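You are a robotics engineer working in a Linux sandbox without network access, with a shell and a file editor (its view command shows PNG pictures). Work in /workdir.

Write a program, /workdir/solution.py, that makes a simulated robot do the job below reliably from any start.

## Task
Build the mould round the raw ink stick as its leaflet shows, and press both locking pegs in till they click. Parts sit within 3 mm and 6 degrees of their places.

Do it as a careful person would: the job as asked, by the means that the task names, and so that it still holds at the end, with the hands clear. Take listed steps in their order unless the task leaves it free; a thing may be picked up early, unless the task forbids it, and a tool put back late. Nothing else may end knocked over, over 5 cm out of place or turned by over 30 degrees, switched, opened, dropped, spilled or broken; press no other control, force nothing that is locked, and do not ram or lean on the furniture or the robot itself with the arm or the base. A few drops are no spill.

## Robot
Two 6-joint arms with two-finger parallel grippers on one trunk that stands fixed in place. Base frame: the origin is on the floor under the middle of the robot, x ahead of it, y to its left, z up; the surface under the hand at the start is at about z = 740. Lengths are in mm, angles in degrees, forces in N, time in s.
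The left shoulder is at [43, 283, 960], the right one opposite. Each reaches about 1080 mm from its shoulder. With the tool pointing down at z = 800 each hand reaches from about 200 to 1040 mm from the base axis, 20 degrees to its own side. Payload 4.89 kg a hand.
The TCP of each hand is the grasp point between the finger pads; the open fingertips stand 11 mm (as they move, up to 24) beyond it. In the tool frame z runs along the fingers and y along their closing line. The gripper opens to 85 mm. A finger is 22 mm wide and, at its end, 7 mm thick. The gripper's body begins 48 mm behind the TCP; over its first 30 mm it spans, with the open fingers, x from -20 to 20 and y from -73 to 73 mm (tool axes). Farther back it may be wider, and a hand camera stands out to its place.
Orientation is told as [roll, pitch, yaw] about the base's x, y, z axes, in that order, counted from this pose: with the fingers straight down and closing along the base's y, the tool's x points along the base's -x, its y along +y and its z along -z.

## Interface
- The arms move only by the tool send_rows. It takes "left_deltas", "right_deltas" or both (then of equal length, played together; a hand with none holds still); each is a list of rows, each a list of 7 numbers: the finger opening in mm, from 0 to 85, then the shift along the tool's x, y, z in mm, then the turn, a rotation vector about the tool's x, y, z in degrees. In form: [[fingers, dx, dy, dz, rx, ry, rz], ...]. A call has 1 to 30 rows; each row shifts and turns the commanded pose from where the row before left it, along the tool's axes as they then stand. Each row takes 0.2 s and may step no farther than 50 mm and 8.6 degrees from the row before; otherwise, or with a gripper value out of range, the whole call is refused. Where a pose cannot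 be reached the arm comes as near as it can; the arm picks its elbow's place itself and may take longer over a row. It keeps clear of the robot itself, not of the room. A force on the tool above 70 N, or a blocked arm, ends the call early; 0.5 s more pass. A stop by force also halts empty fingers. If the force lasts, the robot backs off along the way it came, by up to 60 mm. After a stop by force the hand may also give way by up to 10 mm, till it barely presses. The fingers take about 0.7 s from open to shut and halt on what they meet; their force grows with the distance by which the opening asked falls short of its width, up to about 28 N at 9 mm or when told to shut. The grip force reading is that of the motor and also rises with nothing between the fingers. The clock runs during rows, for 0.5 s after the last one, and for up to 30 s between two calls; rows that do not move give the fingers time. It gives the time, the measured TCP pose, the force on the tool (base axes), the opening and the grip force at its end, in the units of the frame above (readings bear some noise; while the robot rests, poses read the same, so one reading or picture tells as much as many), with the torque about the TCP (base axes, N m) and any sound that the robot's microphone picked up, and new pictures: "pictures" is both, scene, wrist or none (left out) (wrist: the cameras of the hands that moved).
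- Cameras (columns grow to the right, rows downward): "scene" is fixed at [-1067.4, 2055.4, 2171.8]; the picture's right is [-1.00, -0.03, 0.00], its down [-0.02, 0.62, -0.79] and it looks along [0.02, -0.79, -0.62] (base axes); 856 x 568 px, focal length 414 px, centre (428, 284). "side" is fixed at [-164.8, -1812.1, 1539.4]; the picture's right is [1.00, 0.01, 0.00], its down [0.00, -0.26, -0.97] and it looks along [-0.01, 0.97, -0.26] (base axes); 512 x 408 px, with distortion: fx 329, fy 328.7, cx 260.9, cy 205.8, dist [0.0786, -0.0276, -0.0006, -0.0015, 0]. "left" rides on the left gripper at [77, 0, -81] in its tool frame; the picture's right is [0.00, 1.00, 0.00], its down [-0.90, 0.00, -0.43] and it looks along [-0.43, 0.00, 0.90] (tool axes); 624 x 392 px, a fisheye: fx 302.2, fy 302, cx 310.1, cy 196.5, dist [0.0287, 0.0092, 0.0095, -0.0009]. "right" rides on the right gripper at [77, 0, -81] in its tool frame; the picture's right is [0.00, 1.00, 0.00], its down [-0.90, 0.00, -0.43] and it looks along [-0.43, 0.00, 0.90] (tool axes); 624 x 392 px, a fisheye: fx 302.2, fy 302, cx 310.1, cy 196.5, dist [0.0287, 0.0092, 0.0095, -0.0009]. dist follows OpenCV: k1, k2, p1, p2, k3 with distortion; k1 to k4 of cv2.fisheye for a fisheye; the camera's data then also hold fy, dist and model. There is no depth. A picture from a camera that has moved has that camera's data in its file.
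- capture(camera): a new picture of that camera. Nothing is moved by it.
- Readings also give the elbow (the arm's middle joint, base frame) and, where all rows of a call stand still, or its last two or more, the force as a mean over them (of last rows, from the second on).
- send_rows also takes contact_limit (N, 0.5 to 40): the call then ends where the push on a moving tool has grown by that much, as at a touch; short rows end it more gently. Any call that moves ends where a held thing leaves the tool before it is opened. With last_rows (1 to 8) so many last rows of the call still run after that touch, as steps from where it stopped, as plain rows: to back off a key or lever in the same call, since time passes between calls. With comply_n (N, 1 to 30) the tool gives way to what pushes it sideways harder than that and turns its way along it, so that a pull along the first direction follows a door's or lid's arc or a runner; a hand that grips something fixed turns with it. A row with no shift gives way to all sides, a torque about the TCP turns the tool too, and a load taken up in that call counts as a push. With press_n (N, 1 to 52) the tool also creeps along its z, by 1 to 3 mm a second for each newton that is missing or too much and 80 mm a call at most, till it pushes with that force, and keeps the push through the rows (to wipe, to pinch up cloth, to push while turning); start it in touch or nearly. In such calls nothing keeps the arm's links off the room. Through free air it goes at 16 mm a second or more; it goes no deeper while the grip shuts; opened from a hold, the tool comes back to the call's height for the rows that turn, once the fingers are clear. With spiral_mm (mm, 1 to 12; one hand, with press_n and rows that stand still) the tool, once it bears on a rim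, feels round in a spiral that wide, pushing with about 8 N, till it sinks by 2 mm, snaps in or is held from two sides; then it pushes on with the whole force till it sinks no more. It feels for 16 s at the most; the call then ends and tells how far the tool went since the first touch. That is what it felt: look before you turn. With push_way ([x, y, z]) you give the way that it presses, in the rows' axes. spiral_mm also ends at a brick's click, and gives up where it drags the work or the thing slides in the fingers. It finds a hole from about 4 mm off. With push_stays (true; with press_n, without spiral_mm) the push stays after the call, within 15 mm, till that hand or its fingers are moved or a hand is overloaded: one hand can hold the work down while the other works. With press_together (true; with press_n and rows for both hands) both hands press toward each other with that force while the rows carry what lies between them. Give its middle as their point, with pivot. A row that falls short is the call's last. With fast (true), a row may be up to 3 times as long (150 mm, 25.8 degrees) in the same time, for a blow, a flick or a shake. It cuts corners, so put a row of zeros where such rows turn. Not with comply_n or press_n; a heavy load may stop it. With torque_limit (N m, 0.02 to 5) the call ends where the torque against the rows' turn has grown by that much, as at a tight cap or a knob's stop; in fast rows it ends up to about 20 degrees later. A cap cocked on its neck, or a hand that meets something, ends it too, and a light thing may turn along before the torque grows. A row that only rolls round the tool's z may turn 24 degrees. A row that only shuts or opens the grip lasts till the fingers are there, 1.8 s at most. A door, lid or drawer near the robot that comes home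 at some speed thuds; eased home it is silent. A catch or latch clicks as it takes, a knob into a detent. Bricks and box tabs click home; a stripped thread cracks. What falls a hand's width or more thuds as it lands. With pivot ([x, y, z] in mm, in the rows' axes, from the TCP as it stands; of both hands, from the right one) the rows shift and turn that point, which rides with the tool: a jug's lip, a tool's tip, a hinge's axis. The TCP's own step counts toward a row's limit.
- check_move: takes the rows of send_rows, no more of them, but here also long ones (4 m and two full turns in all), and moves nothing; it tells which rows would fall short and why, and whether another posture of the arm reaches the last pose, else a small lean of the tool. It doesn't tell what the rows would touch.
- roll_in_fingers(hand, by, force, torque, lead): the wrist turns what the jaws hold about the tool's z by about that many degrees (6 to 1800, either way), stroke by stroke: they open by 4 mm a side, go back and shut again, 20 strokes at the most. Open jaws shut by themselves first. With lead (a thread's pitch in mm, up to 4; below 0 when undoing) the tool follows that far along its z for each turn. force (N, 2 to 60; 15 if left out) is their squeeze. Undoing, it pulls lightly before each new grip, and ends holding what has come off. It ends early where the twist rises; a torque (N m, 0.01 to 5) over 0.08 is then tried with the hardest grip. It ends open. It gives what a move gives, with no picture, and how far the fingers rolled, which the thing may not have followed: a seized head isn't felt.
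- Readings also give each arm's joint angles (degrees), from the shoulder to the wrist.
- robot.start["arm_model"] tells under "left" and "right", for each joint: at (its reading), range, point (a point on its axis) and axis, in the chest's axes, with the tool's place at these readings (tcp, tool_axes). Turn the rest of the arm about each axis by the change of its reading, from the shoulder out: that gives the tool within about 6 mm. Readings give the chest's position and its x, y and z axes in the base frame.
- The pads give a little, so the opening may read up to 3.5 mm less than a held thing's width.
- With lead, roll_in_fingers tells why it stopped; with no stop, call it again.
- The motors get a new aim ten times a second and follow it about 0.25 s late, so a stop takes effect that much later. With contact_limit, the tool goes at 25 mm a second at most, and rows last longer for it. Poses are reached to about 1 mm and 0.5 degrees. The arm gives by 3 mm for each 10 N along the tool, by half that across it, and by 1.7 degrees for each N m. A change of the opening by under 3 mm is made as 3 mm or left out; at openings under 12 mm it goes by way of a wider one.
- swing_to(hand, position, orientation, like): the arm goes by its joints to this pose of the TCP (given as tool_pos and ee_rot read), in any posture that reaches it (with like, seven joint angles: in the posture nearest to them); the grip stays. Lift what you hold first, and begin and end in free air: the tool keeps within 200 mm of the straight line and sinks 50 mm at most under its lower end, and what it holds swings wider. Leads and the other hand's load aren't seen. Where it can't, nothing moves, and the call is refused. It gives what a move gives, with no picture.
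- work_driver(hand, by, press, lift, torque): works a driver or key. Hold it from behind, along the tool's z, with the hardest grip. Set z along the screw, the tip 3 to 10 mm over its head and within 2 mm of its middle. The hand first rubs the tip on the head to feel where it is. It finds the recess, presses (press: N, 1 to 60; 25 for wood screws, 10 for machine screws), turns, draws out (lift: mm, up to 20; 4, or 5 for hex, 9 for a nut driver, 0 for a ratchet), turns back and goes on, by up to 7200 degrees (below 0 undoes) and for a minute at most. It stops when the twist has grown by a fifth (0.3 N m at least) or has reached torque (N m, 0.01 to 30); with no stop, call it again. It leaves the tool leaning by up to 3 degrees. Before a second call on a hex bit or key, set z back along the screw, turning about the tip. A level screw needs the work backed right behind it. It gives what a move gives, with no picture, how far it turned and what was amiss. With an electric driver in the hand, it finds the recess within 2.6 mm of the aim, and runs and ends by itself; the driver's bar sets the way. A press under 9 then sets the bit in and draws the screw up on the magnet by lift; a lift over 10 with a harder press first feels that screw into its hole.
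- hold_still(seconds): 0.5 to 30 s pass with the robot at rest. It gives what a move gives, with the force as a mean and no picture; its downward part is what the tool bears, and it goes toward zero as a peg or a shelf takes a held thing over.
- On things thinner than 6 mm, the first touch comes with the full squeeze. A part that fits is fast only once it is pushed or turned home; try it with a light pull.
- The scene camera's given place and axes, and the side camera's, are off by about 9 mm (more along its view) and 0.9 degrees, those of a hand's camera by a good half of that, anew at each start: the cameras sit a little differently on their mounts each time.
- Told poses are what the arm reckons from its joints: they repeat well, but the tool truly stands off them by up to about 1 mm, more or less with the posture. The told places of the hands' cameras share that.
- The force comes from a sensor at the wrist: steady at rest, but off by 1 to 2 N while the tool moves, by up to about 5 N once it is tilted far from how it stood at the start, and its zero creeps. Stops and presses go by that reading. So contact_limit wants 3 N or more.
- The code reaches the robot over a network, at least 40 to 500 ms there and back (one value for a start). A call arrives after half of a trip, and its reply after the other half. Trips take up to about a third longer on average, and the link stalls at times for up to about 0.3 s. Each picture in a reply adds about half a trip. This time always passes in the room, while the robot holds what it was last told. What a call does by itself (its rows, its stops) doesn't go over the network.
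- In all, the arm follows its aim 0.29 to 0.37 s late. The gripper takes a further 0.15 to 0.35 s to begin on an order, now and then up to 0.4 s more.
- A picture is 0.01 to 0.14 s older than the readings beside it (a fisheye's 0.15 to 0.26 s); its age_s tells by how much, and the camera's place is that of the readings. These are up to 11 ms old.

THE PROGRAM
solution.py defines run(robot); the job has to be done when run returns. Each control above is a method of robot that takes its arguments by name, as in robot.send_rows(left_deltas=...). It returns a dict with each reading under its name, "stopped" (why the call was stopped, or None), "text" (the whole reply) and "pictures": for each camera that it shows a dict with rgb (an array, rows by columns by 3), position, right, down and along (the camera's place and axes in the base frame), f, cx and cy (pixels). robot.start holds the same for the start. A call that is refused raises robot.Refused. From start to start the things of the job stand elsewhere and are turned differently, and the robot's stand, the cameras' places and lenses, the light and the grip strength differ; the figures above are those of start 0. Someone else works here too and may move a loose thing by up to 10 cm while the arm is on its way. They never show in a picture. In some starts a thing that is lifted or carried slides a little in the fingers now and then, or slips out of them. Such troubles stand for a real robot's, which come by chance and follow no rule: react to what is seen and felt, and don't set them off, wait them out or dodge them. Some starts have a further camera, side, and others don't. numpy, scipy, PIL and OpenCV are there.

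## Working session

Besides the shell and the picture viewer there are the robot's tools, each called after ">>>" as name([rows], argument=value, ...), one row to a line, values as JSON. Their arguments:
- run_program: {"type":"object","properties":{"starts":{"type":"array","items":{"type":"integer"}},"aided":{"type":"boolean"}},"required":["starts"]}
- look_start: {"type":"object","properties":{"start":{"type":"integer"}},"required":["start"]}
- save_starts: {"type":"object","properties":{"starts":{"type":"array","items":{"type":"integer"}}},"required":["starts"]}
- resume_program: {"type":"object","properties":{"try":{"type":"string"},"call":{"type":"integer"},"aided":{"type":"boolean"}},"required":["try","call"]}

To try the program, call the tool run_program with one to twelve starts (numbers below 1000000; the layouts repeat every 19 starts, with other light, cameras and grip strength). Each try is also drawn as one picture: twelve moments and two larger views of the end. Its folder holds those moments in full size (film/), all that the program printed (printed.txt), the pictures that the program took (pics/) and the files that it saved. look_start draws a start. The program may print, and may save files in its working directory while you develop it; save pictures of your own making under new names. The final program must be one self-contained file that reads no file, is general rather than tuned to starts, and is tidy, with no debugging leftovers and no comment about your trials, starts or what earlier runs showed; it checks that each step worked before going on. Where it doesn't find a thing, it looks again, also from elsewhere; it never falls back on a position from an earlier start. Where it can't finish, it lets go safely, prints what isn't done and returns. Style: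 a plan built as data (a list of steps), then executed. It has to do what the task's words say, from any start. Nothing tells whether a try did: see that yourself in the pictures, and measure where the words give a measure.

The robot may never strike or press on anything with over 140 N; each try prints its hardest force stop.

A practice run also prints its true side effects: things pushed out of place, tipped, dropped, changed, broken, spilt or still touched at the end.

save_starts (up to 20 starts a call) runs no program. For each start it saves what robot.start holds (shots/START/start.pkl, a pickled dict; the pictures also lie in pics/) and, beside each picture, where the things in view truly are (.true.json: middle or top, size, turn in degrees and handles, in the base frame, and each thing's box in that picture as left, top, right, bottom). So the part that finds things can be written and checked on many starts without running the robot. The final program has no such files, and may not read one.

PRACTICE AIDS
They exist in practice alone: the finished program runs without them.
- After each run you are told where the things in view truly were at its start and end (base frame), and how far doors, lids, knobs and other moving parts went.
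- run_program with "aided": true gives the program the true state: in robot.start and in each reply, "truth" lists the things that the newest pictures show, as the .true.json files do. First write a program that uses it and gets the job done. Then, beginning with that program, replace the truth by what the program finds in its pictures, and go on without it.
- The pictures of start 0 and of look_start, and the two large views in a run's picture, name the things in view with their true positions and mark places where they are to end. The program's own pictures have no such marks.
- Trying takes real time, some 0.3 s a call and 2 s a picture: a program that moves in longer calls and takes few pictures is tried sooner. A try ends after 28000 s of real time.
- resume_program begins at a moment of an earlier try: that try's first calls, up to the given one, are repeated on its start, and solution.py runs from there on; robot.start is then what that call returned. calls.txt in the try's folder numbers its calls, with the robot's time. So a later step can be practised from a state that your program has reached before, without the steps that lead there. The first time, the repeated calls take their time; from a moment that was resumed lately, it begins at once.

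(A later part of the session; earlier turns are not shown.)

View /workdir/runs/049_start90013/film.png

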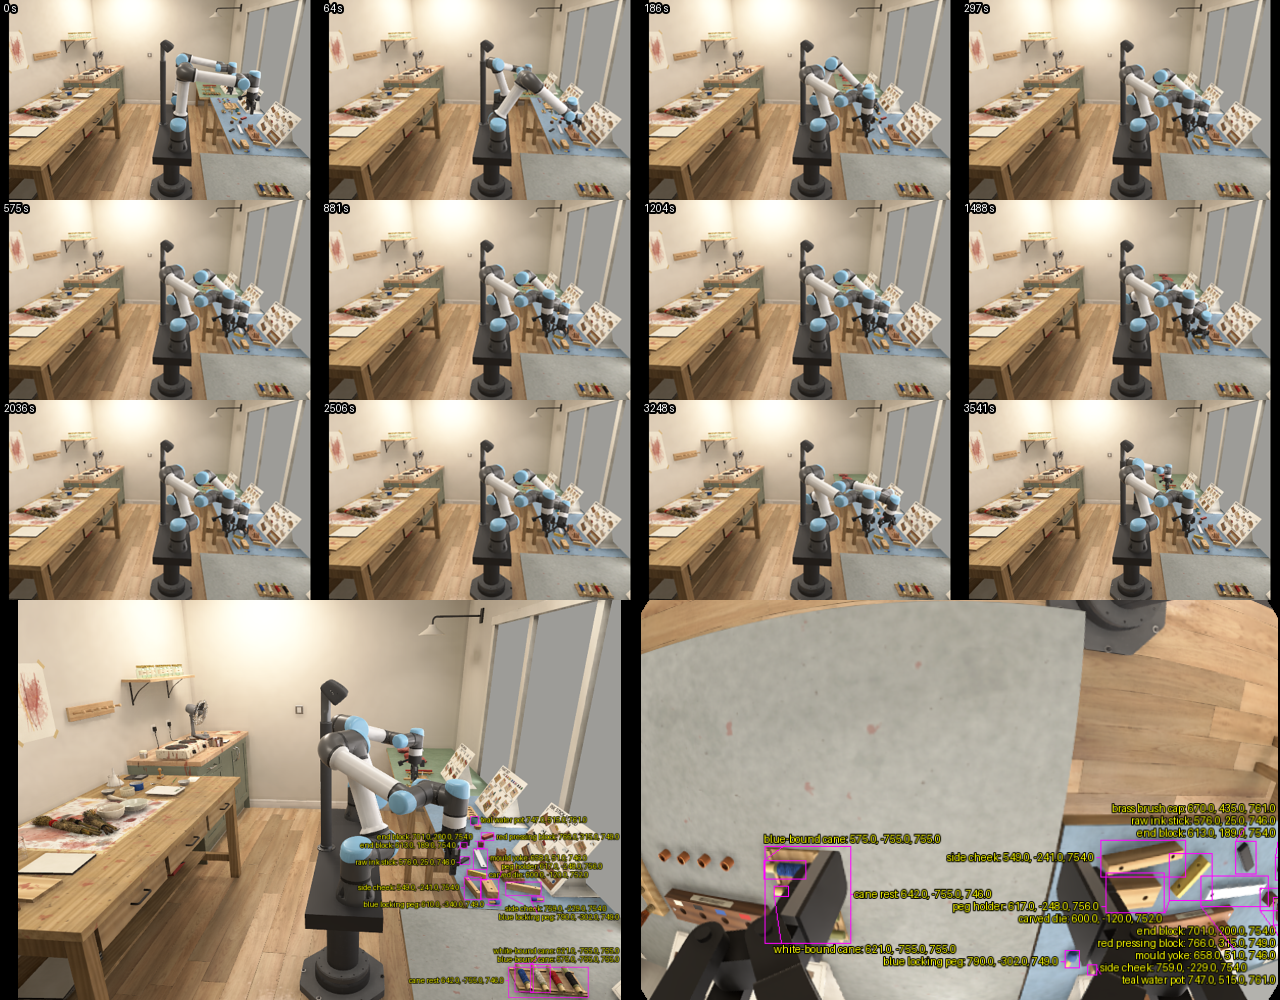

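```bash
cd /workdir && cat src/4_task.py
```

```text
# ---------------------------------------------------------------- the plan

@dataclass(eq=False)
class Step:
    action: str    # the method of Job that does it
    name: str
    kind: Kind = None
    seat: tuple = ()    # the part's middle in the base's frame
    way_in: tuple = ()    # the places that it passes, from the seat; the first is clear of the mould
    drop: float = 0.0    # how far over its seat the fingers have to let it go
    nudge: float = 1.0    # how far aside it is tried where it does not go in


SIDE_NAMES = {-1: "first", 1: "second"}
PLAN = [
    Step("survey", "find the base and the parts"),
    Step("fit", "lay the carved die on its pins", DIE, (0, 0, 6), [(0, 0, 15)]),
    *(Step("fit", f"set the {SIDE_NAMES[s]} end block", END, (s * 53, 0, 14), [(0, 0, 21)]) for s in SIDES),
    *(Step("fit", f"set the {SIDE_NAMES[s]} side cheek", CHEEK, (0, s * 20.9, 14),
           [(0, s * 1.6, 32), (0, s * 1.6, 24), (0, 0, 20)]) for s in SIDES),
    Step("fit", "put in the ink stick", INK, (0, 0, 18), [(0, 0, 21)], drop=12),
    Step("fit", "put in the pressing block", RED, (0, 0, 33), [(0, 0, 9)]),
    Step("fit", "lay the yoke on the posts", YOKE, (0, 0, 49), [(0, 0, 12)]),
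    *(step for s in SIDES for step in (
        Step("fit", f"stick the {SIDE_NAMES[s]} peg in", PEG, (s * POST_AT, 0, 51), [(0, 0, 31)], drop=10, nudge=2.5),
        Step("press", f"press the {SIDE_NAMES[s]} peg home", PEG, (s * POST_AT, 0, 51)))),
    Step("inspect", "check the finished mould"),
]

PATIENCE = 24    # setbacks allowed in one step
SEEN, GLIMPSED = 0.6, 0.4    # the scores from which a thing counts as seen, and as worth a closer look
EASY = 12.0    # the play that an arm must have left where it works
CARRY = 885.0    # the TCP's height on the way
PARKED = (380, 520, 1000)
DETOURS = [(1000, 1000), (800, 300), (720, 240), (640, 160), (560, 80)]    # how far ahead and across the TCP may go
SURVEY = [(560, 200, 1060, 0), (700, 230, 1040, 0)]    # x, y to the arm's own side, z, yaw
SEARCH = [(620, 0, 1040, 0), (640, 380, 1040, 0), (760, 100, 1040, 80), (760, 300, 1040, -80)]
# Views of a place: the hand's angles and the camera's distance.
BASE_VIEWS = [((0, 0, 0), 290), ((0, 0, 90), 200), ((0, 0, -90), 200), ((0, 0, 0), 190), ((0, -30, 0), 230),
              ((0, -25, 55), 220), ((0, -25, -55), 220)]
ROUND_VIEWS = [((0, 20, 0), 260), ((0, -15, 110), 240), ((0, -20, 30), 240), ((0, -20, -30), 240),
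               ((0, -15, -110), 240)]
NUDGES = [(0, 0), (0, 0), (1, 0), (-1, 0), (2, 0), (-2, 0), (0, 1), (0, -1)]    # along the pads and across them
# Ways for a part to slide down in the fingers: how far aside and swung as well, and how doubtful that is.
SLIDES = [(0, 0, 0.08), (10, 0, 0.18), (10, 20, 0.25)]


def seat_poses(step, base):
    """All poses of a part that count as sitting in its seat."""
    seat = base @ frame(step.seat, (0, 90 * (step.kind is PEG), 0))
    return [seat @ turn for turn in step.kind.symmetries]


def sits(step, pose, base):
    """Whether a part is in its seat; a peg may still stand proud of it."""
    seat = min(seat_poses(step, base), key=lambda seat: askew(seat, pose))
    shift, proud = pose[:3, 3] - seat[:3, 3], step.drop * (step.kind is PEG)
    sway = norm(step.kind.shape.corners @ (pose - seat)[:3, :3].T, axis=1).max()
    return norm(shift[:2]) < 2.8 and -2.5 < shift[2] < 2.5 + proud and sway < 4 + proud / 5


def carried(hand):
    return raised(hand, max(30.0, CARRY - hand[2, 3]))


def way_out(hand):
    """The most upward direction in which the fingers slide along what lies between them."""
    way = np.array([0, 0, 1]) - hand[2, 1] * hand[:3, 1]
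    return way / norm(way)


def footprint(points):
    """A map of the table with 1 under the hull of these points."""
    cells = ((points[:, :2] - GRID_CORNER) / GRID).round().astype(np.int32)
    return cv2.fillConvexPoly(np.zeros(table_grid(TABLE).shape[:2], np.uint8), cv2.convexHull(cells[:, ::-1].copy()), 1)


def on_grid(layer, points):
    """A map's values under these points."""
    index = ((points[:, :2] - GRID_CORNER) / GRID).round().astype(int).clip(0, np.subtract(layer.shape, 1))
    return layer[index[:, 0], index[:, 1]]


class Job:
    """What is known of the workplace, and the skills that the plan's steps are made of."""

    def __init__(self, robot):
        self.arms = [Arm(robot, side) for side in ("left", "right")]
        self.arm = self.arms[1]    # the arm at work; the other one is parked
        self.leaflets = []
        self.loose = []    # things that lie upright on the table
        self.fallen = []    # parts that lie in any other way
        self.missing = []    # things that are gone from where they last were
        self.seated = {}    # by step, with poses in the base's frame
        self.bare = np.zeros(table_grid(TABLE).shape[:2], np.uint8)    # a map of where the table was last seen bare
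        self.outside = None    # a map of the distance from the area that the job's things took up at first
        self.target = None    # the thing that the fingers are about to take
        self.failed_grasps = []
        self.troublesome = []    # parts as they lay when they gave a setback
        self.done = set()

    # ------------------------------------------------------------ moving among the things

    def mould(self, base):
        return [Thing(BASE, base)] + [Thing(part.kind, base @ part.pose) for part in self.seated.values()]

    def fixtures(self, arm):
        return self.leaflets + (self.mould(arm.base) if arm.base is not None else [])

    def things(self, arm, without=None):
        pins = [Thing(PINS, arm.base)] if arm.base is not None else []
        return [thing for thing in self.fixtures(arm) + pins + self.fallen + self.loose if thing is not without]

    def next_step(self, kind):
        """The step that fits the next part of this kind."""
        return min((step for step in PLAN if step.kind is kind and step.action == "fit"), key=self.done.__contains__)

    def forget(self, thing):
        self.loose, self.fallen = ([other for other in things if other is not thing]
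                                   for things in (self.loose, self.fallen))

    def ease(self, arm, *poses):
        """The least play that the arm has at these poses; below 0 where it cannot or must not go."""
        plays, wrists = zip(*map(arm.chain.reach, poses))
        return min(plays) if clearance(self.leaflets, np.vstack(wrists), 100) > 80 else -1

    def use(self, arm):
        if arm is not self.arm:
            self.park(next(other for other in self.arms if other is not arm))
            self.arm = arm

    def park(self, arm):
        self.travel(arm, frame(np.multiply(PARKED, (1, arm.sign, 1))))

    def travel(self, arm, pose):
        """Goes to a pose over what is in the way, a part as low as that allows.

        Where the leaflets or the arm's reach call for it, the hand is drawn back or held upright on the way.
        """
        start, goal = arm.aim, arm.chain.waypoint(pose)
        if norm(goal[:2] - start[:2]) < 15 and norm(goal[3:] - start[3:]) < 15:
            return arm.follow([goal], step=15)
        skin, things, routes = gripper_skin(arm.span if arm.held else arm.asked)[::3], self.things(arm), []
        if arm.held:
            skin = np.vstack([skin, apply(arm.held.pose, arm.held.kind.shape.points)])
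        pace, floor = (25, TABLE + 18) if arm.held else (40, TABLE + 80)
        low_things = [thing for thing in things if thing.kind is not LEAFLET]
        for extra, (ahead, across), lean in itertools.product(range(0, 250, 40), DETOURS, (1, 0)):
            corners = [(min(x, ahead), arm.sign * max(arm.sign * y, -across), z, lean * roll, lean * pitch, yaw)
                       for x, y, z, roll, pitch, yaw in (start, goal)]
            route = np.array(filled([start, *np.array(corners), goal], pace))
            for point in route:
                while clearance(low_things, apply(posed(point), skin), floor=floor + extra) < 18:
                    point[2] += 6
            route[:, 2] = maximum_filter1d(route[:, 2], 3)
            room = clearance(self.leaflets, np.vstack([apply(posed(point), skin) for point in route]), 7)
            plays = np.array([self.ease(arm, posed(point)) for point in route])
            if plays.min() > -8:
                routes.append((room + (plays - 4).clip(max=0).sum(), route))
                if routes[-1][0] > 6:
                    break
        if not routes:
            raise Setback(f"the {arm.side} arm has no safe way")
        route = best(routes)
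        up = between(start, np.r_[start[:2], max(start[2], route[0][2]), start[3:]], 15, 8)
        arm.follow([*up, *route, route[-1], *between(route[-1], goal, 15, 8)], step=pace + 1)

    # ------------------------------------------------------------ looking

    def look_from(self, arm, pose):
        self.use(arm)
        arm.asked = OPEN
        self.travel(arm, pose)
        return arm.look()

    def look_over(self, arm, x, y, z, yaw):
        return self.look_from(arm, frame((x, y * arm.sign, z), (0, 0, yaw)))

    def viewpoints(self, arm, target, ways):
        """Poses with the target in the middle of the picture, or as near to that as there is reach and room."""
        inward = (arm.chain.points[0] - target) * (1, 1, 0)
        poses = []
        for rpy, distance in ways:
            centred = frame(target, rpy) @ frame((77 - 0.43 * distance, 0, 0.9 * distance - 81))
            for shift, height in itertools.product(range(0, 100, 15), (0, 30)):
                pose = raised(moved(centred, shift * inward / norm(inward)), height)
                if (clearance(self.things(arm), apply(pose, gripper_skin(OPEN))) > 18
                        and self.ease(arm, pose) > EASY):
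                    poses.append(pose)
                    break
        return poses

    def look_round(self, target):
        """Views of a place from all sides, by the arm that gets most of them."""
        poses = {arm: self.viewpoints(arm, target, ROUND_VIEWS) for arm in self.arms}
        arm = max(self.arms, key=lambda arm: (len(poses[arm]), arm is self.arm))
        return [self.look_from(arm, pose) for pose in poses[arm]]

    def take_stock(self, arm, view):
        """Puts what a view shows of the loose things in place of what was known of that area."""
        fixed, before = self.fixtures(arm) + self.fallen, self.loose
        found = [thing for kind in LOOSE_KINDS for thing in detect(view, kind, fixed) if thing.score > SEEN
                 and min(other.distance([thing.pose[:3, 3]])[0] for other in fixed) > 0]
        for thing in before:
            _, colour, in_sight = agreement(view, thing.kind, thing.pose, fixed)
            if in_sight < 0.95 or colour > 0.5:
                found.append(thing if in_sight < 0.95 else Thing(thing.kind, thing.pose, SEEN))
        self.loose = distinct(found)
        self.missing += [thing for thing in before if not any(thing.is_at(other) for other in self.loose)]
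        cells = table_grid(TABLE)
        pixels = view.project(cells)
        steep = view.shows(pixels) & (norm(cells - view.eye, axis=2) < 1.5 * (view.eye[2] - TABLE))
        self.bare[steep] = view.likeness("table", pixels)[steep] > 0.5

    def calibrate_camera(self, arm, rough):
        views = [self.look_from(arm, pose) for pose in self.viewpoints(arm, rough, BASE_VIEWS)]
        sightings = {view: base.pose for view, base in zip(views, map(sight_base, views)) if base.score > 0.5}
        if len(sightings) < 3:
            raise Setback("the base was not seen well enough")
        correction, base = calibrate(list(sightings), list(sightings.values()))
        for view in sightings:
            view.remount(arm.mount @ correction)
        if np.median([agreement(view, BASE, base)[0] for view in sightings]) < 0.6:
            raise Setback("the views of the base do not agree")
        arm.mount = arm.mount @ correction
        arm.base = base if base[1, 0] > 0 else base @ frame(rpy=(0, 0, 180))

    def review(self, views):
        """Checks the seated parts that show; one that is found out of its seat has to be fitted again."""
        base = self.arm.base
        for step in list(self.seated):
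            part = self.seated.pop(step)
            pose, others = base @ part.pose, self.things(self.arm)
            if np.mean([agreement(view, part.kind, pose, others)[2] for view in views]) > 0.3:
                seen = measure_freely(views, part.kind, pose, others, (2, 1, 0.5))
                if seen.score < SEEN or not sits(step, seen.pose, base):
                    seen = locate(views, part.kind, pose[:3, 3], others, [pose])
                if seen.score > SEEN and not sits(step, seen.pose, base):
                    self.fallen.append(seen)
                    self.done -= {other for other in PLAN if other.seat == step.seat}
                    continue
            self.seated[step] = part

    def hunt(self, lost):
        """Seeks a missing part from all sides around where it last was, however it may have fallen."""
        kind, centre = lost.kind, np.r_[lost.pose[:2, 3], TABLE + 20]
        views = self.look_round(centre)
        self.forget(lost)
        arm, known = self.arm, self.loose
        if len(views) > 2:
            self.take_stock(arm, views[0])
            self.loose = [thing for thing in self.loose if thing.kind is not kind
                          or norm(thing.pose[:2, 3] - centre[:2]) > 130 or any(map(thing.is_at, known))]
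            seats = [raised(seat_poses(step, arm.base)[0], step.drop * (kind is PEG))
                     for step in PLAN if step.kind is kind and step.action == "fit" and step not in self.seated]
            found = locate(views, kind, centre, self.things(arm), seats)
            if found.score > GLIMPSED:
                self.note(found)
            if norm(centre - arm.base[:3, 3]) < 160:
                self.review(views)
        self.missing.remove(lost)

    def note(self, thing):
        """Lists a part as loose if it lies upright on the table, else as fallen."""
        pose = min((thing.pose @ turn for turn in thing.kind.symmetries), key=tilt)
        height = TABLE + thing.kind.size[2] / 2
        if tilt(pose) < 9 and abs(pose[2, 3] - height) < 2:
            self.loose.append(Thing(thing.kind, frame((*pose[:2, 3], height), (0, 0, angles(pose)[2])), thing.score))
        else:
            self.fallen.append(Thing(thing.kind, pose, thing.score))

    def find(self, kind, near=None):
        """The free parts of this kind; where none is known, it is sought, at last all over the table."""
        places = list(itertools.product(self.arms, SURVEY + SEARCH))
        centres = [self.arm.base] + [frame((x, y, 0)) for x in (760, 560) for y in (-330, -110, 110, 330)]
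        while True:
            fallen, loose, missing = ([thing for thing in things if thing.kind is kind]
                                      for things in (self.fallen, self.loose, self.missing))
< truncated lines 281-388 >
...ar=thing.pose), thing
        raise Setback(f"the {step.kind.name} was not found where it had been seen")

    def take(self, arm, thing, grasp):
        """Comes down on a part with a last close look, lifts it, and looks at how it sits in the fingers."""
        kind, hand = thing.kind, thing.pose @ grasp.pose
        seen_from_all_sides = thing in self.fallen or any(map(thing.is_at, self.troublesome))
        way, least = way_out(hand), 0.35 if seen_from_all_sides else SEEN
        arm.asked = self.grasp_room(thing, grasp)[1]
        self.use(arm)
        self.target = thing
        self.failed_grasps.append(hand)
        self.travel(arm, moved(hand, 30 * way))
        view, others = arm.look(), self.things(arm, without=thing)
        seen = measure(view, kind, thing.pose, others, (3, 3, 0.3, 0.1, 0.1, 4))
        if (seen.score < least or apart(seen.pose, thing.pose) > 4
                or kind is DIE and is_turned_over([view], seen, others)):
            raise Setback(f"the {kind.name} does not lie as it did")
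        arm.move(moved(seen.pose @ grasp.pose, 22 * way))
        if arm.feel([-22 * way], limit=7, step=2):
            raise Setback(f"the fingers met something at the {kind.name}")
        arm.grip(SHUT)
        if not -4.5 < arm.opening - grasp.width < 1.5:
            raise Setback(f"the fingers missed the {kind.name}")
        self.failed_grasps.pop()
        self.forget(thing)
        self.target = None
        offset = (inv(arm.pose) @ seen.pose)[:3, 3] - inv(grasp.pose)[:3, 3]
        arm.held, arm.span = Thing(kind, moved(inv(grasp.pose), offset * (1, 0, 1))), arm.opening
        self.bare |= cv2.dilate(footprint(apply(thing.pose, kind.shape.corners)), np.ones((21, 21), np.uint8))
        arm.move(moved(posed(arm.aim), 20 * way), step=6)
        self.measure_held(arm, arm.look())

    def drag(self, thing):
        """Draws a part into the open, under the shut fingertips; tells whether there was a way to."""
        others = self.things(self.arm, without=thing)
        body, top = apply(raised(thing.pose, 2), thing.kind.shape.points), apply(thing.pose, thing.kind.bulk)
        while thing.distance([top])[0] < 0:
            top[2] += 1
        choices = []
        for heading in range(0, 360, 30):
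            way = apply(frame(rpy=(0, 0, heading)), (35, 0, 0))
            rooms = np.array([np.min([other.distance(body + share * way) for other in others], axis=0)
                              for share in (0, 0.2, 0.5, 1)])
            if rooms.min() < min(0, rooms[0].min() - 1) or on_grid(self.outside, body + way).max() > 80:
                continue
            for pitch, yaw, aside in itertools.product((0, -20, 20), range(0, 360, 45), (0, -5, 5)):
                hand = frame(top, (0, pitch, yaw)) @ frame((aside, 0, tip_length(SHUT)))
                skin = apply(hand, gripper_skin(SHUT))
                if not (pitch and aside) and clearance(others, np.vstack([skin, skin + way / 2, skin + way])) > 2:
                    merit = rooms[-1].clip(max=40).mean() - abs(pitch) / 10 - abs(aside)
                    choices += [(merit, (arm, hand, way)) for arm in self.arms
                                if self.ease(arm, hand, moved(hand, way), carried(hand)) > EASY]
        if thing.score < SEEN or not choices:
            return False
        arm, hand, way = best(choices)
        self.use(arm)
        arm.asked, self.target = SHUT, thing
        self.travel(arm, raised(hand, 25))
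        if arm.feel([(0, 0, -31)], limit=4):
            arm.feel([(0, 0, -2.5), way - (0, 0, 2.5)], limit=20, step=2)
        return True

    def clear_round(self, thing):
        """Lays a part that hems this one in elsewhere; tells whether there was one to take."""
        for other in sorted(self.fallen + self.loose, key=thing.gap):
            if other is not thing and other.kind is not HOLDER and thing.gap(other) < 25:
                if choice := self.choose_grasp(other, self.next_step(other.kind)):
                    self.take(choice[0], other, choice[1])
                    self.set_down(self.arm)
                    self.target = thing
                    return True
        return False

    def let_go(self, arm):
        """Opens the fingers a little and draws them up, clear of what they held."""
        thing = arm.load if arm.held and not arm.has_lost_hold else self.target
        arm.held = None
        if arm.asked == SHUT:
            arm.grip(min(OPEN, max(arm.opening, 0) + 8))
        height = max(CARRY - 25, thing.top + 40 if thing else 0) - arm.aim[2]
        if height > 0:
            arm.lift(height)

    def free_table(self, arm):
        """A map of the distance to the nearest thing, known or not, and to the border of the job's area."""
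        free = cv2.morphologyEx(self.bare, cv2.MORPH_CLOSE, np.ones((5, 5), np.uint8)) & (self.outside < 25)
        for thing in self.things(arm):
            free &= 1 - footprint(apply(thing.pose, thing.kind.shape.corners))
        return cv2.distanceTransform(np.pad(free, 1), cv2.DIST_L2, 3)[1:-1, 1:-1] * GRID

    def placings(self, arm):
        """Poses in which the held part can be laid on the table, with the regrasps left; the best first."""
        kind, grasp = arm.held.kind, inv(arm.held.pose)
        free, skin, to_go = self.free_table(arm), gripper_skin(min(OPEN, arm.span + 8)), grasps(kind)[1]
        spots = table_grid(TABLE)[::15, ::15].reshape(-1, 3)
        spots = spots[on_grid(free, spots) > 25]
        merits = np.minimum(on_grid(free, spots), 110) - 0.2 * norm(spots - apply(arm.base, (0, 160, 0)), axis=1)
        for k in sorted(to_go, key=lambda k: (to_go[k], tilt(ATTITUDES[k] @ grasp))):
            resting = raised(ATTITUDES[k], kind.half_height(ATTITUDES[k]))
            if tilt(resting @ grasp) > STEEPEST + 5 or apply(resting @ grasp, gripper_skin(arm.span))[:, 2].min() < -3:
                continue
            for spot, yaw in itertools.product(spots[np.argsort(-merits)], range(0, 360, 30)):
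                thing = Thing(kind, frame(spot, (0, 0, yaw)) @ resting)
                hand = thing.pose @ grasp
                if (on_grid(free, apply(thing.pose, kind.shape.points)).min() > 15 and not self.trespass(hand, arm.span)
                        and clearance(self.things(arm), apply(hand, skin), floor=0) > 8
                        and self.ease(arm, hand, carried(hand)) > 1.5 * EASY):
                    yield thing, to_go[k]

    def set_down(self, arm):
        """Lays the held part on a free spot of the table from where it gets to its seat soonest."""
        step, placings = self.next_step(arm.held.kind), list(itertools.islice(self.placings(arm), 30))
        if not placings:
            raise Impasse(f"there is no room to lay the {step.kind.name} down")
        thing = next((thing for thing, moves in placings if self.choose_grasp(thing, step, moves)), placings[0][0])
        self.travel(arm, raised(thing.pose @ inv(arm.held.pose), 35))
        self.measure_held(arm, arm.look())
        arm.move(raised(thing.pose @ inv(arm.held.pose), 20))
        arm.feel([(0, 0, -22)], limit=5)
        self.let_go(arm)
        self.note(thing)

    def line_up(self, arm, step, nudge):
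        """Brings the held part over the way in by sight; returns the hand's pose for the seat, and the base."""
        base = arm.base
        for looks in range(4):
            hand = self.seating(arm, step, arm.held.pose, base)
            if hand is None:
                return None, base
            aside = nudge @ [np.cross(hand[:3, 1], (0, 0, 1)), hand[:3, 1]]
            entry = raised(moved(hand, base[:3, :3] @ step.way_in[0] + aside), -step.drop)
            if not looks:
                self.travel(arm, raised(entry, 16))
            elif apart(entry, arm.pose) < 0.9 and askew(entry, arm.pose) < 0.5:
                break
            else:
                arm.approach(entry)
            view = arm.look()
            self.measure_held(arm, view)
            base = self.measure_base(arm, view)
        return hand, base

    def insert(self, arm, step):
        """Lowers the held part into its seat by touch; tells whether it is held right for that."""
        for nudge in NUDGES:
            hand, base = self.line_up(arm, step, np.multiply(nudge, step.nudge))
            if hand is None:
                return False
            way = np.array([*step.way_in[1:], (0, 0, step.drop - 1.5)]) - step.way_in[0]
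            arm.feel(way @ base[:3, :3].T, limit=10)
            if arm.pose[2, 3] - hand[2, 3] < (step.way_in[-1][2] - step.drop) / 4:
                return True
            arm.lift(step.way_in[0][2] + 5)
        raise Setback(f"the {step.kind.name} does not go in")

    # ------------------------------------------------------------ the plan's actions

    def survey(self, _):
        """Finds the base and the leaflets, calibrates both cameras, and takes stock of the parts."""
        views = {arm: [self.look_over(arm, *place) for place in SURVEY] for arm in self.arms}
        every_view = sum(views.values(), [])
        base = max(map(sight_base, every_view), key=lambda thing: thing.score)
        for arm, place in itertools.product(self.arms, SEARCH):
            if base.score < 0.5:
                base = sight_base(self.look_over(arm, *place))
        if base.score < 0.5:
            raise Impasse("the mould's base was not found")
        self.leaflets = spot_leaflets(every_view, base.pose)
        for arm in reversed(self.arms):
            self.calibrate_camera(arm, np.r_[base.pose[:2, 3], TABLE + 35])
            for view in views[arm]:
                view.remount(arm.mount)
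        self.leaflets = spot_leaflets(every_view, self.arm.base)
        for arm in self.arms:
            for view in views[arm]:
                self.take_stock(arm, view)
        corners = [apply(thing.pose, thing.kind.shape.corners) for thing in self.loose + self.mould(self.arm.base)]
        self.outside = cv2.distanceTransform(1 - footprint(np.vstack(corners)), cv2.DIST_L2, 3) * GRID

    def fit(self, step):
        """Brings a part to its seat, by way of the table where it has to be taken anew."""
        thing = next((thing for thing in self.find(step.kind) if sits(step, thing.pose, self.arm.base)), None)
        if thing:
            self.forget(thing)
        else:
            for _ in range(4):
                if self.insert(self.pick(step), step):
                    break
                self.set_down(self.arm)
            else:
                raise Setback(f"the {step.kind.name} was not taken the right way")
            self.let_go(self.arm)
        arm, seat = self.arm, raised(seat_poses(step, np.eye(4))[0], step.drop * (step.kind is PEG))
        view = arm.look()
        base = self.measure_base(arm, view)
        seen = measure(view, step.kind, base @ seat, self.mould(base), (1, 1, 2, 1, 1, 2), (2, 1, 0.5, 0.5))
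        self.seated[step] = Thing(step.kind, seat)
        if seen.score < GLIMPSED or not sits(step, seen.pose, base):
            self.review(self.look_round(arm.base[:3, 3]))
        if step not in self.seated:
            raise Setback(f"the {step.kind.name} did not stay in its seat")

    def press(self, step):
        """Pushes a peg home with the shut fingertips, and checks the click and the depth."""
        top = np.add(step.seat, (0, 0, PEG.size[0] / 2 + tip_length(SHUT)))
        ways = [(arm, arm.base @ frame(top, (0, 0, yaw))) for arm in self.arms for yaw in (-90, 0, 180)]
        arm, hand = best((min(self.ease(arm, hand, carried(hand)), EASY) + 0.1 * (arm is self.arm), (arm, hand))
                         for arm, hand in ways)
        self.use(arm)
        arm.asked = SHUT
        self.travel(arm, raised(hand, 24))
        for _ in range(2):
            arm.feel([(0, 0, -26)], limit=4)
            arm.feel([(0, 0, -27)], limit=38, step=0.9)
            height, clicked = arm.pose[2, 3] - hand[2, 3], "snap" in arm.heard or "click" in arm.heard
            arm.move(raised(hand, 24), step=8)
            if clicked:
                break
        if not -3 < height < (3 if clicked else 1):
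            raise Setback("the peg did not go home")
        for fitted, part in self.seated.items():
            if fitted.seat == step.seat:
                part.pose = seat_poses(fitted, np.eye(4))[0]

    def inspect(self, _):
        self.review(self.look_round(self.arm.base[:3, 3]))
        if len(self.seated) < sum(step.action == "fit" for step in PLAN):
            raise Setback("a part has left its seat")

    # ------------------------------------------------------------ after a setback, and at the end

    def recover(self, step):
        """Frees the hand and looks at how things lie there; a part that gave trouble twice is given room."""
        arm = self.arm
        if step.kind is None:
            return
        lost = arm.load if arm.held else self.target or Thing(step.kind, arm.pose)
        self.missing.append(lost)
        if arm.held and not arm.has_lost_hold:
            self.set_down(arm)
        else:
            self.let_go(arm)
        self.target = None
        self.hunt(lost)
        self.troublesome.append(lost)
        for thing in self.fallen + self.loose:
            if sum(map(thing.is_at, self.troublesome)) > 1 and (self.clear_round(thing) or self.drag(thing)):
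                self.troublesome = []
                self.recover(step)
                break

    def withdraw(self):
        """Lays down what is still held, if need be where it is, and takes the hand out of the way."""
        arm, mishaps = self.arm, suppress(Setback, self.arm.robot.Refused)
        with mishaps:
            if arm.held and not arm.has_lost_hold:
                self.set_down(arm)
        with mishaps:
            if arm.held and not arm.has_lost_hold:
                arm.feel([(0, 0, TABLE - arm.aim[2])], limit=5, step=3)
        with mishaps:
            self.let_go(arm)
        with mishaps:
            self.park(arm)


def execute(job, refused):
    """Works through the plan; after a setback it recovers and goes on with the first step not done."""
    patience, step, set_back = dict.fromkeys(PLAN, PATIENCE), None, False
    while to_do := [step for step in PLAN if step not in job.done]:
        step = step if set_back else to_do[0]
        if patience[step] <= 0:
            break
        try:
            if set_back:
                job.recover(step)
            else:
                getattr(job, step.action)(step)
                job.done.add(step)
            set_back = False
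        except (Setback, refused) as setback:
            print(f"{step.name}: {setback}")
            patience[step] -= PATIENCE // 3 if isinstance(setback, Impasse) else 1
            set_back = True


def run(robot):
    job = Job(robot)
    try:
        execute(job, robot.Refused)
    finally:
        job.withdraw()
    if left_over := [step.name for step in PLAN if step not in job.done]:
        print("Not done:", "; ".join(left_over))
```

```bash
cd /workdir && sed -n 276,392p src/4_task.py
```

```text
        places = list(itertools.product(self.arms, SURVEY + SEARCH))
        centres = [self.arm.base] + [frame((x, y, 0)) for x in (760, 560) for y in (-330, -110, 110, 330)]
        while True:
            fallen, loose, missing = ([thing for thing in things if thing.kind is kind]
                                      for things in (self.fallen, self.loose, self.missing))
            if fallen or loose:
                loose.sort(key=lambda thing: -thing.score if near is None else apart(thing.pose, near))
                return fallen + loose
            if missing:
                self.hunt(missing[-1])
            elif places:
                arm, place = places.pop(0)
                self.take_stock(arm, self.look_over(arm, *place))
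            elif centres:
                self.missing.append(Thing(kind, centres.pop(0)))
            else:
                raise Impasse(f"no {kind.name} was found")

    def measure_held(self, arm, view):
        """Finds how the part sits in the fingers now, where it may have slid or swung."""
        hand, kind = arm.pose, arm.held.kind
        axes, pivot = hand[:3, :3], hand @ frame((0, 0, -15))
        stayed = fit_pose([view], kind, arm.load.pose, (0.3, 0.5, 0.15, 0.2, 0.15, 0.3), (1, 0.5, 0.5), axes=axes)
        choices = [(agreement(view, kind, stayed)[0], stayed)]
        for aside, swung, doubt in SLIDES:
            slides = [inv(stayed) @ pivot @ frame((x, 0, z), (0, swing, 0)) @ inv(pivot) @ stayed for x, z, swing
                      in itertools.product(range(-aside, aside + 1), range(-10, 1), range(-swung, swung + 1, 2))]
            slid = fit_pose([view], kind, slide_onto_edges(view, kind, stayed, slides),
                            (0.1 + aside / 5, 0.2, 2, 0.2, 0.15 + swung / 10, 0.2), (1, 0.5, 0.5), axes=axes)
            rise = (inv(pivot) @ slid @ inv(stayed) @ pivot)[2, 3]
            doubt += 0.1 * max(0, rise - 0.5) + 0.1 * (kind is PEG)
            choices.append((agreement(view, kind, slid)[0] - doubt, slid))
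        arm.held.pose = inv(hand) @ best(choices)

    def measure_base(self, arm, view):
        """The base's pose as the arm reckons it in its present posture."""
        others = self.mould(arm.base)[1:] + self.fallen + self.loose
        if arm.held:
            others.append(arm.load)
        return fit_pose([view], BASE, arm.base, (1, 1, 0.2, 0.05, 0.05, 0.3), (1.5, 0.8, 0.5), others)

    # ------------------------------------------------------------ picking up and putting down

    def seating(self, arm, step, held, base):
        """The easiest pose of the hand that brings a part, held like this, to its seat; or None."""
        skin, choices = gripper_skin(step.kind.size[1] + 6), []
        for seat in seat_poses(step, base):
            hand = raised(seat, step.drop) @ inv(held)
            if tilt(hand) < (60 if step.kind is PEG else 22) and clearance(self.things(arm), apply(hand, skin)) > 0.3:
                ease = self.ease(arm, hand, carried(hand))
                nearness = askew(hand, arm.pose) < 10 and arm.held is not None
                if ease > EASY - 4 * nearness:
                    choices.append((min(ease, 45) + 100 * nearness - abs(angles(hand)[2]) / 10, hand))
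        return best(choices)

    def grasp_room(self, thing, grasp):
        """The room that the gripper has at a grasp, and the opening with which it gets there."""
        hand = thing.pose @ grasp.pose
        if apply(hand, gripper_skin(grasp.width))[:, 2].min() > TABLE + 1.2:
            for margin in (9, 4.5):
                opening = min(OPEN, grasp.width + margin)
                points = apply(hand, gripper_skin(opening))
                points = np.vstack([points, points[::2] + 15 * way_out(hand)])
                room = clearance(self.things(self.arm, without=thing), points, 6)
                if room > 1 and thing.distance(points).min() > 1:
                    return room - (9 - margin), opening
        return None, None

    def trespass(self, hand, opening):
        """How far the gripper reaches out of the job's area where it is low enough to meet other things."""
        body = apply(hand, gripper_skin(opening))
        return on_grid(self.outside, body[body[:, 2] < TABLE + 60]).max(initial=50) - 50

    def choose_grasp(self, thing, step, most=3):
        """The arm and grasp that bring a part to its seat with the fewest regrasps, up to most; or None."""
        rooms = {}
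        for moves in range(most + 1):
            choices = []
            for grasp in sorted(grasps(thing.kind)[0], key=lambda grasp: grasp.cost):
                hand = thing.pose @ grasp.pose
                if grasp.moves > moves or tilt(hand) > STEEPEST or len(choices) > 60:
                    continue
                if grasp not in rooms:
                    rooms[grasp] = self.grasp_room(thing, grasp)[0]
                if rooms[grasp] is None:
                    continue
                cost = (grasp.cost - 3 * rooms[grasp] + leaning_cost(hand) + self.trespass(hand, grasp.width)
                        + 15 * sum(apart(hand, other) < 5 and askew(hand, other) < 20 for other in self.failed_grasps))
                for arm in self.arms:
                    ease = self.ease(arm, hand, carried(hand))
                    if ease > EASY:
                        choices.append((cost - min(ease, 40) / 5 - 2 * (arm is self.arm), arm, grasp))
            for _, arm, grasp in sorted(choices, key=lambda choice: choice[0]):
                if moves or self.seating(arm, step, inv(grasp.pose), arm.base) is not None:
                    return arm, grasp
        return None

    def pick(self, step):
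        """Takes up a part for this step, after a fresh look from above; returns the arm that holds it."""
        things, looked = self.find(step.kind), None
        for _ in range(6):
            for thing in things:
                if choice := self.choose_grasp(thing, step):
                    break
            else:
                self.target = things[0]
                raise Setback(f"the fingers cannot get round the {step.kind.name}")
            arm, grasp = choice
            if thing in self.fallen or (looked and thing.is_at(looked) and arm is self.arm):
                self.take(arm, thing, grasp)
                return arm
            self.take_stock(arm, self.look_from(arm, carried(thing.pose @ grasp.pose)))
            things, looked = self.find(step.kind, near=thing.pose), thing
        raise Setback(f"the {step.kind.name} was not found where it had been seen")

    def take(self, arm, thing, grasp):
        """Comes down on a part with a last close look, lifts it, and looks at how it sits in the fingers."""
```

```bash
cd /workdir && cat src/1_geometry.py
```

```text
"""Builds the ink stick mould in the order of its leaflet and locks it with the two pegs.

Each hand camera is first calibrated on the mould's base. Every part is then found by its colour,
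measured by fitting its edges, measured again in the fingers, and lowered into its seat by touch.
Lengths are in mm, angles in degrees. A pose is a 4 x 4 matrix. A hand's frame has its origin at
the TCP, z from the fingers to the wrist, y along the closing line and the camera towards -x.
"""
import itertools
from contextlib import suppress
from dataclasses import dataclass
from functools import lru_cache

import cv2
import numpy as np
from numpy.linalg import inv, norm
from scipy.ndimage import maximum_filter1d
from scipy.optimize import least_squares
from scipy.spatial import ConvexHull
from scipy.spatial.distance import cdist
from scipy.spatial.transform import Rotation

TABLE = 740.0


class Setback(Exception):
    """A move or a check failed; the step may be tried again."""


class Impasse(Setback):
    """A setback that trying again is not likely to mend."""


def best(choices):
    """Of (merit, choice) pairs, the choice with the most merit; None if there is none."""
    return max(choices, key=lambda pair: pair[0], default=(0, None))[1]


# ---------------------------------------------------------------- geometry

def frame(position=(0, 0, 0), rpy=(0, 0, 0)):
    pose = np.eye(4)
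    pose[:3, :3] = Rotation.from_euler("xyz", rpy, degrees=True).as_matrix()
    pose[:3, 3] = position
    return pose


def angles(pose):
    """Roll, pitch and yaw of a pose."""
    m = pose[:3, :3]
    return np.degrees([np.arctan2(m[2, 1], m[2, 2]), np.arctan2(-m[2, 0], np.hypot(m[2, 1], m[2, 2])),
                       np.arctan2(m[1, 0], m[0, 0])])


def spelled(pose):
    """A pose as six numbers: position, roll, pitch and yaw."""
    return np.r_[pose[:3, 3], angles(pose)]


def posed(numbers):
    return frame(numbers[:3], numbers[3:])


def turn_of(pose):
    return Rotation.from_matrix(pose[:3, :3]).as_rotvec(degrees=True)


def apply(pose, points):
    return np.asarray(points, float) @ pose[:3, :3].T + pose[:3, 3]


def raised(pose, height):
    return frame((0, 0, height)) @ pose


def apart(a, b):
    return norm(a[:3, 3] - b[:3, 3])


def moved(pose, shift):
    return frame(shift) @ pose


def askew(a, b):
    return norm(turn_of(a @ inv(b)))


def tilt(pose):
    return np.degrees(np.arccos(np.clip(pose[2, 2], -1, 1)))


def box(size, centre=(0, 0, 0)):
    return np.array(list(itertools.product((-0.5, 0.5), repeat=3))) * size + centre


def rounded_box(size, radius):
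    arc = [(np.cos(a), np.sin(a), 0) for a in np.radians((0, 30, 60))]
    ways = [np.roll(way, axis) for way in arc for axis in range(3)]
    return np.vstack([box(np.array(size) - 2 * radius * (1 - way)) for way in ways])


def turned_solid(profile):
    """Corners of a body of revolution about x, from its (x, radius) pairs."""
    around = np.radians(np.arange(0, 360, 15))
    return np.array([(x, r * np.cos(a), r * np.sin(a)) for x, r in profile for a in around])


def box_skin(size, centre, pitch):
    """Points that cover the faces of a box."""
    axes = [np.linspace(-0.5, 0.5, max(2, int(np.ceil(s / pitch)) + 1)) for s in size]
    grid = np.stack(np.meshgrid(*axes), -1).reshape(-1, 3)
    return grid[np.abs(grid).max(1) > 0.499] * size + centre


class Shape:
    """Convex solids and flat circles, with points along their edges to be sought in pictures."""

    def __init__(self, solids, circles=(), pitch=2.5):
        self.corners = np.vstack(solids)
        self.radius = norm(self.corners, axis=1).max()
        self.planes, rows = [], []
        for corners in solids:
            hull = ConvexHull(corners)
            self.planes.append(np.unique(hull.equations.round(5), axis=0))
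            normals = hull.equations[:, :3]
            for face, neighbours in enumerate(hull.neighbors):
                for opposite, other in enumerate(neighbours):
                    if other > face and normals[face] @ normals[other] < 0.9999:
                        a, b = corners[np.delete(hull.simplices[face], opposite)]
                        count = max(1, round(norm(b - a) / pitch))
                        rows += [np.r_[a + (b - a) * (i + 0.5) / count, (b - a) / norm(b - a),
                                       normals[face], normals[other]] for i in range(count)]
        for x, y, z, radius in circles:
            up = np.sign(z) or 1.0
            for a in np.linspace(0, 2 * np.pi, 16, endpoint=False):
                c, s = np.cos(a), np.sin(a)
                rows.append([x + radius * c, y + radius * s, z, -s, c, 0, 0, 0, up, 0, 0, up])
        self.points, self.tangents, self.normals_a, self.normals_b = np.split(np.array(rows), 4, axis=1)
        agree = (self.normals_a * self.normals_b).sum(1)
        self.sharp = (agree < 0.3) | (agree > 0.9999)

    def distance(self, points):
        """How far points lie outside the shape at least (all in the shape's frame)."""
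        return np.min([(points @ planes[:, :3].T + planes[:, 3]).max(1) for planes in self.planes], axis=0)

    def hides(self, points, eye):
        """Which points the shape hides from the eye (all in the shape's frame)."""
        way = eye - points
        way /= norm(way, axis=1, keepdims=True)
        hidden = np.zeros(len(points), bool)
        for planes in self.planes:
            slope = way @ planes[:, :3].T + 1e-9
            crossing = -(points @ planes[:, :3].T + planes[:, 3]) / slope
            enter = np.where(slope < 0, crossing, 0).max(1).clip(0)
            leave = np.where(slope > 0, crossing, np.inf).min(1)
            hidden |= leave > enter + 1.5
        return hidden

    def outline(self, eye):
        """Indices of the edge points that show as edges from the eye (in the shape's frame)."""
        way = eye - self.points
        way /= norm(way, axis=1, keepdims=True)
        a, b = (way * self.normals_a).sum(1), (way * self.normals_b).sum(1)
        front, back = np.maximum(a, b), np.minimum(a, b)
        index = np.nonzero(np.where(self.sharp, front > 0.15, (front > 0) & (back <= 0)))[0]
        return index[~self.hides(self.points[index], eye)]


# ---------------------------------------------------------------- the things

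@dataclass(eq=False)
class Kind:
    """A sort of thing. Its frame lies in its middle, with x along it and z up."""
    name: str
    size: tuple
    colour: str
    shape: Shape
    count: int = 1
    bite: float = 9.0    # how far the fingertips reach down its sides
    turns: tuple = (0, 180)    # turns about z that leave it the same
    rolls: tuple = (0, 180)    # turns about x that leave it the same
    bulk: tuple = (0, 0, 0)    # the middle of its thickest part
    faintness: float = 1.03    # how much worse its edges show in its seat than in the open

    @property
    def symmetries(self):
        return [frame(rpy=(roll, 0, turn)) for roll in self.rolls for turn in self.turns]

    def half_height(self, attitude):
        return np.abs(attitude[2, :3]) @ self.size / 2


def drilled(name, size, colour, holes, radius, **more):
    circles = [(x, 0, side * size[2] / 2, radius) for x in holes for side in (-1, 1)]
    return Kind(name, size, colour, Shape([box(size)], circles), **more)


SIDES = (-1, 1)
POST_AT, POST_TOP, PLATE = 83.0, 43.0, (223.4, 89.3, 20.0)

# The base's frame lies in the middle of the plate's upper face.
BASE = Kind("base", PLATE, "copper", Shape(
    [box(PLATE, (0, 0, -10))]
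    + [box((25.7, 37.3, POST_TOP), (s * POST_AT, 0, POST_TOP / 2)) for s in SIDES]
    + [box((25.7, 4.85, 7), (s * POST_AT, t * 16.25, 46.4)) for s in SIDES for t in SIDES],
    [(s * POST_AT, 0, POST_TOP, 4.2) for s in SIDES]
    + [(s * 102, t * 33.95, 1.0, 3.8) for s in SIDES for t in SIDES], pitch=3.5))
DIE = Kind("carved die", (80, 24, 12), "yellow", Shape([box((79.8, 23.9, 12))]), rolls=(0,))
END = drilled("end block", (24, 24, 28), "brown", (0,), 3.35, count=2, turns=(0, 90, 180, 270), faintness=1.15)
CHEEK = drilled("side cheek", (130, 16, 28), "pale", (-45, 45), 3.25, count=2, bite=12.0)
INK = Kind("ink stick", (77, 22, 12), "black", Shape([rounded_box((76.8, 21.6, 12), 2.3)]), bite=6.5, faintness=1.35)
RED = Kind("pressing block", (80, 24, 18), "red", Shape([rounded_box((79.9, 23.8, 18), 1.5)]), bite=11.0)
YOKE = drilled("yoke", (192, 26, 12), "white", (-POST_AT, POST_AT), 4.5)
HOLDER = drilled("peg holder", (100, 44, 32), "pale", (-26, 26), 4.4)
PEG = Kind("locking peg", (44, 19, 19), "blue", Shape(
    [turned_solid([(-22, 7), (-19, 9.5), (-5, 9.5), (-4, 8.5)]),
     turned_solid([(-4, 3.8), (20, 3.8), (22, 2.3)])], pitch=1.5),
    count=2, turns=(0,), rolls=tuple(range(0, 360, 15)), bulk=(-12, 0, 0))
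# Things that are only kept clear of. The leaflet's frame lies in the middle of its foot.
PINS = Kind("pins", PLATE, "yellow", Shape(
    [box((5, 5, height), (s * u, v, height / 2)) for s in SIDES
     for u, v, height in ((25, 0, 7), (52.8, 0, 16.4), (45, 20.7, 16.4), (45, -20.7, 16.4))]))
LEAFLET = Kind("leaflet", (420, 12, 0), "white", Shape(
    [np.array([(s * 216, y, z) for s in SIDES for y, z in ((10, 0), (-190, 275), (-290, 0))])], pitch=50), count=3)
LOOSE_KINDS = (HOLDER, DIE, END, CHEEK, INK, RED, YOKE, PEG)
# The ways in which a thing can rest: upright, upside down, on its sides and on its ends.
ATTITUDES = [frame(rpy=rpy) for rpy in ((0, 0, 0), (180, 0, 0), (90, 0, 0), (-90, 0, 0), (0, 90, 0), (0, -90, 0))]


@dataclass(eq=False)
class Thing:
    kind: Kind
    pose: np.ndarray
    score: float = 1.0

    def distance(self, points):
        return self.kind.shape.distance(apply(inv(self.pose), points))

    @property
    def top(self):
        return apply(self.pose, self.kind.shape.corners)[:, 2].max()

    def is_at(self, other):
        return self.kind is other.kind and apart(self.pose, other.pose) < 8

    def gap(self, other):
        """The room between two things; below 0 if they run into each other."""
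        return min(a.distance(apply(b.pose, np.vstack([b.kind.shape.points, b.kind.shape.points / 2]))).min()
                   for a, b in ((self, other), (other, self)))


def clearance(things, points, enough=40.0, floor=TABLE):
    """The least distance from the points to the table and the things, up to what is enough."""
    room = min(enough, points[:, 2].min() - floor)
    for thing in things:
        near = norm(points - thing.pose[:3, 3], axis=1) < thing.kind.shape.radius + enough
        if near.any():
            room = min(room, thing.distance(points[near]).min())
    return room


# ---------------------------------------------------------------- the gripper

OPEN, SHUT = 85.0, 0.0
STEEPEST = 70.0    # how far the hand may lean


def leaning_cost(hand):
    return (tilt(hand) / 25) ** 3


def tip_length(opening):
    """How far the fingertips stand beyond the TCP; they swing on links of 57.5 mm."""
    return np.sqrt(57.5 ** 2 - (opening / 2 - 5.7) ** 2) - 33.4


def finger_boxes(opening):
    """(size, centre) of boxes round the pads, knuckles and links, in the hand's frame."""
    half, tip = opening / 2, -tip_length(opening)
    spans = [(22, half, half + 7.5, tip, tip + 38), (22, half + 4, half + 14.5, tip + 5, tip + 38),
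             (33, half + 4, half + 16, tip + 33, tip + 45), (30, half + 1, half + 31, tip + 40, tip + 58),
             (40, min(half, 8), max(half + 31, 60), tip + 52, 55)]
    return [((width, outer - inner, top - foot), (0, side * (inner + outer) / 2, (foot + top) / 2))
            for width, inner, outer, foot, top in spans for side in SIDES]


@lru_cache(maxsize=64)
def gripper_skin(opening):
    """Points that cover the fingers, the gripper's body and the camera, in the hand's frame."""
    body = [((42, 140, 30), (0, 0, 63)), ((78, 130, 30), (0, 0, 93)), ((84, 84, 100), (0, 0, 158)),
            ((64, 70, 56), (-74, 0, 92))]
    return np.vstack([box_skin(size, centre, 5) for size, centre in finger_boxes(opening)]
                     + [box_skin(size, centre, 12) for size, centre in body])


@dataclass(eq=False)
class Grasp:
    pose: np.ndarray    # of the hand, in the thing's frame
    width: float
    cost: float
    moves: float    # how often a part taken like this has to be laid down before it can go to its seat
    rests: tuple = ()    # the attitudes in which it can be laid down


def side_grasps(kind, size, core, middle=(0, 0, 0)):
    """Grasps across a part's size, straight and slanting, with what they cost in firmness.

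    The pads have to lie on the core, a box round middle.
    """
    pad = box_skin((20, 0, 36), (0, 0, 19), 2)
    ways = [side * axis for axis in np.eye(3) for side in SIDES]
    for y, z in itertools.permutations(ways, 2):
        width = np.abs(y) @ size
        if y @ z or width > OPEN - 5:
            continue
        face = np.eye(4)
        face[:3, :3], face[:3, 3] = np.column_stack([np.cross(y, z), y, z]), middle * (y == 0)
        length, _, height = np.abs(face[:3, :3].T) @ core
        seats = kind is not PEG and any(askew(turn, face) < 1 for turn in kind.symmetries)
        shifts = {side * s for s in (0, 4, 7, 12, *range(16, 97, 8)) if s <= max(7, length / 2 - 4) for side in SIDES}
        for shift, bite, slant in itertools.product(shifts, {4.5, 6.5, 9, 12, kind.bite}, (0, -25, 25, -45, 45)):
            tips = frame((shift, 0, height / 2 - bite), (0, slant, 0))
            area = 4.0 * (np.abs(apply(tips, pad)[:, ::2]) <= (length / 2, height / 2)).all(1).sum()
            if area >= min(85, 0.9 * length * height):
                direct = seats and slant == 0 and bite <= kind.bite and abs(shift) <= max(4, min(length / 2 - 12, 56))
                cost = 3 * (kind.bite - bite) + abs(shift) / 4 if direct else max(0, 300 - area) / 12 + abs(shift) / 12
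                yield Grasp(face @ tips @ frame((0, 0, tip_length(width))), width, cost + 10 * (width > 70),
                            0 if direct else np.inf)


@lru_cache(maxsize=None)
def grasps(kind):
    """All ways to take a part, and for each attitude how often it has to be laid down on the way to its seat."""
    if kind is PEG:
        head = frame((-12.5, 0, 0), (0, 45, 180)) @ frame((-3.5, 0, tip_length(19) - 3.5))
        found = [*(Grasp(attitude @ head, 19, 0, 0) for attitude in ATTITUDES[:4]),
                 *side_grasps(kind, kind.size, (14, 5, 5), kind.bulk),
                 *side_grasps(kind, (OPEN, 7.6, 7.6), (12, 5, 5), (12, 0, 0))]
    else:
        found = list(side_grasps(kind, kind.size, kind.size))
    attitudes = range(4 if kind is PEG else 6)
    for grasp in found:
        skin = apply(grasp.pose, gripper_skin(grasp.width))
        grasp.rests = [k for k in attitudes if tilt(ATTITUDES[k] @ grasp.pose) < STEEPEST
                       and (skin @ ATTITUDES[k][2, :3]).min() > 1.5 - kind.half_height(ATTITUDES[k])]
    for _ in range(3):
        to_go = {k: min((grasp.moves for grasp in found if k in grasp.rests), default=np.inf) for k in attitudes}
        for grasp in found:
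            grasp.moves = min([grasp.moves] + [1 + to_go[k] for k in grasp.rests])
    for grasp in found:
        grasp.cost += min((leaning_cost(ATTITUDES[k] @ grasp.pose) for k in grasp.rests if to_go[k] < grasp.moves),
                          default=0)
    return found, to_go
```

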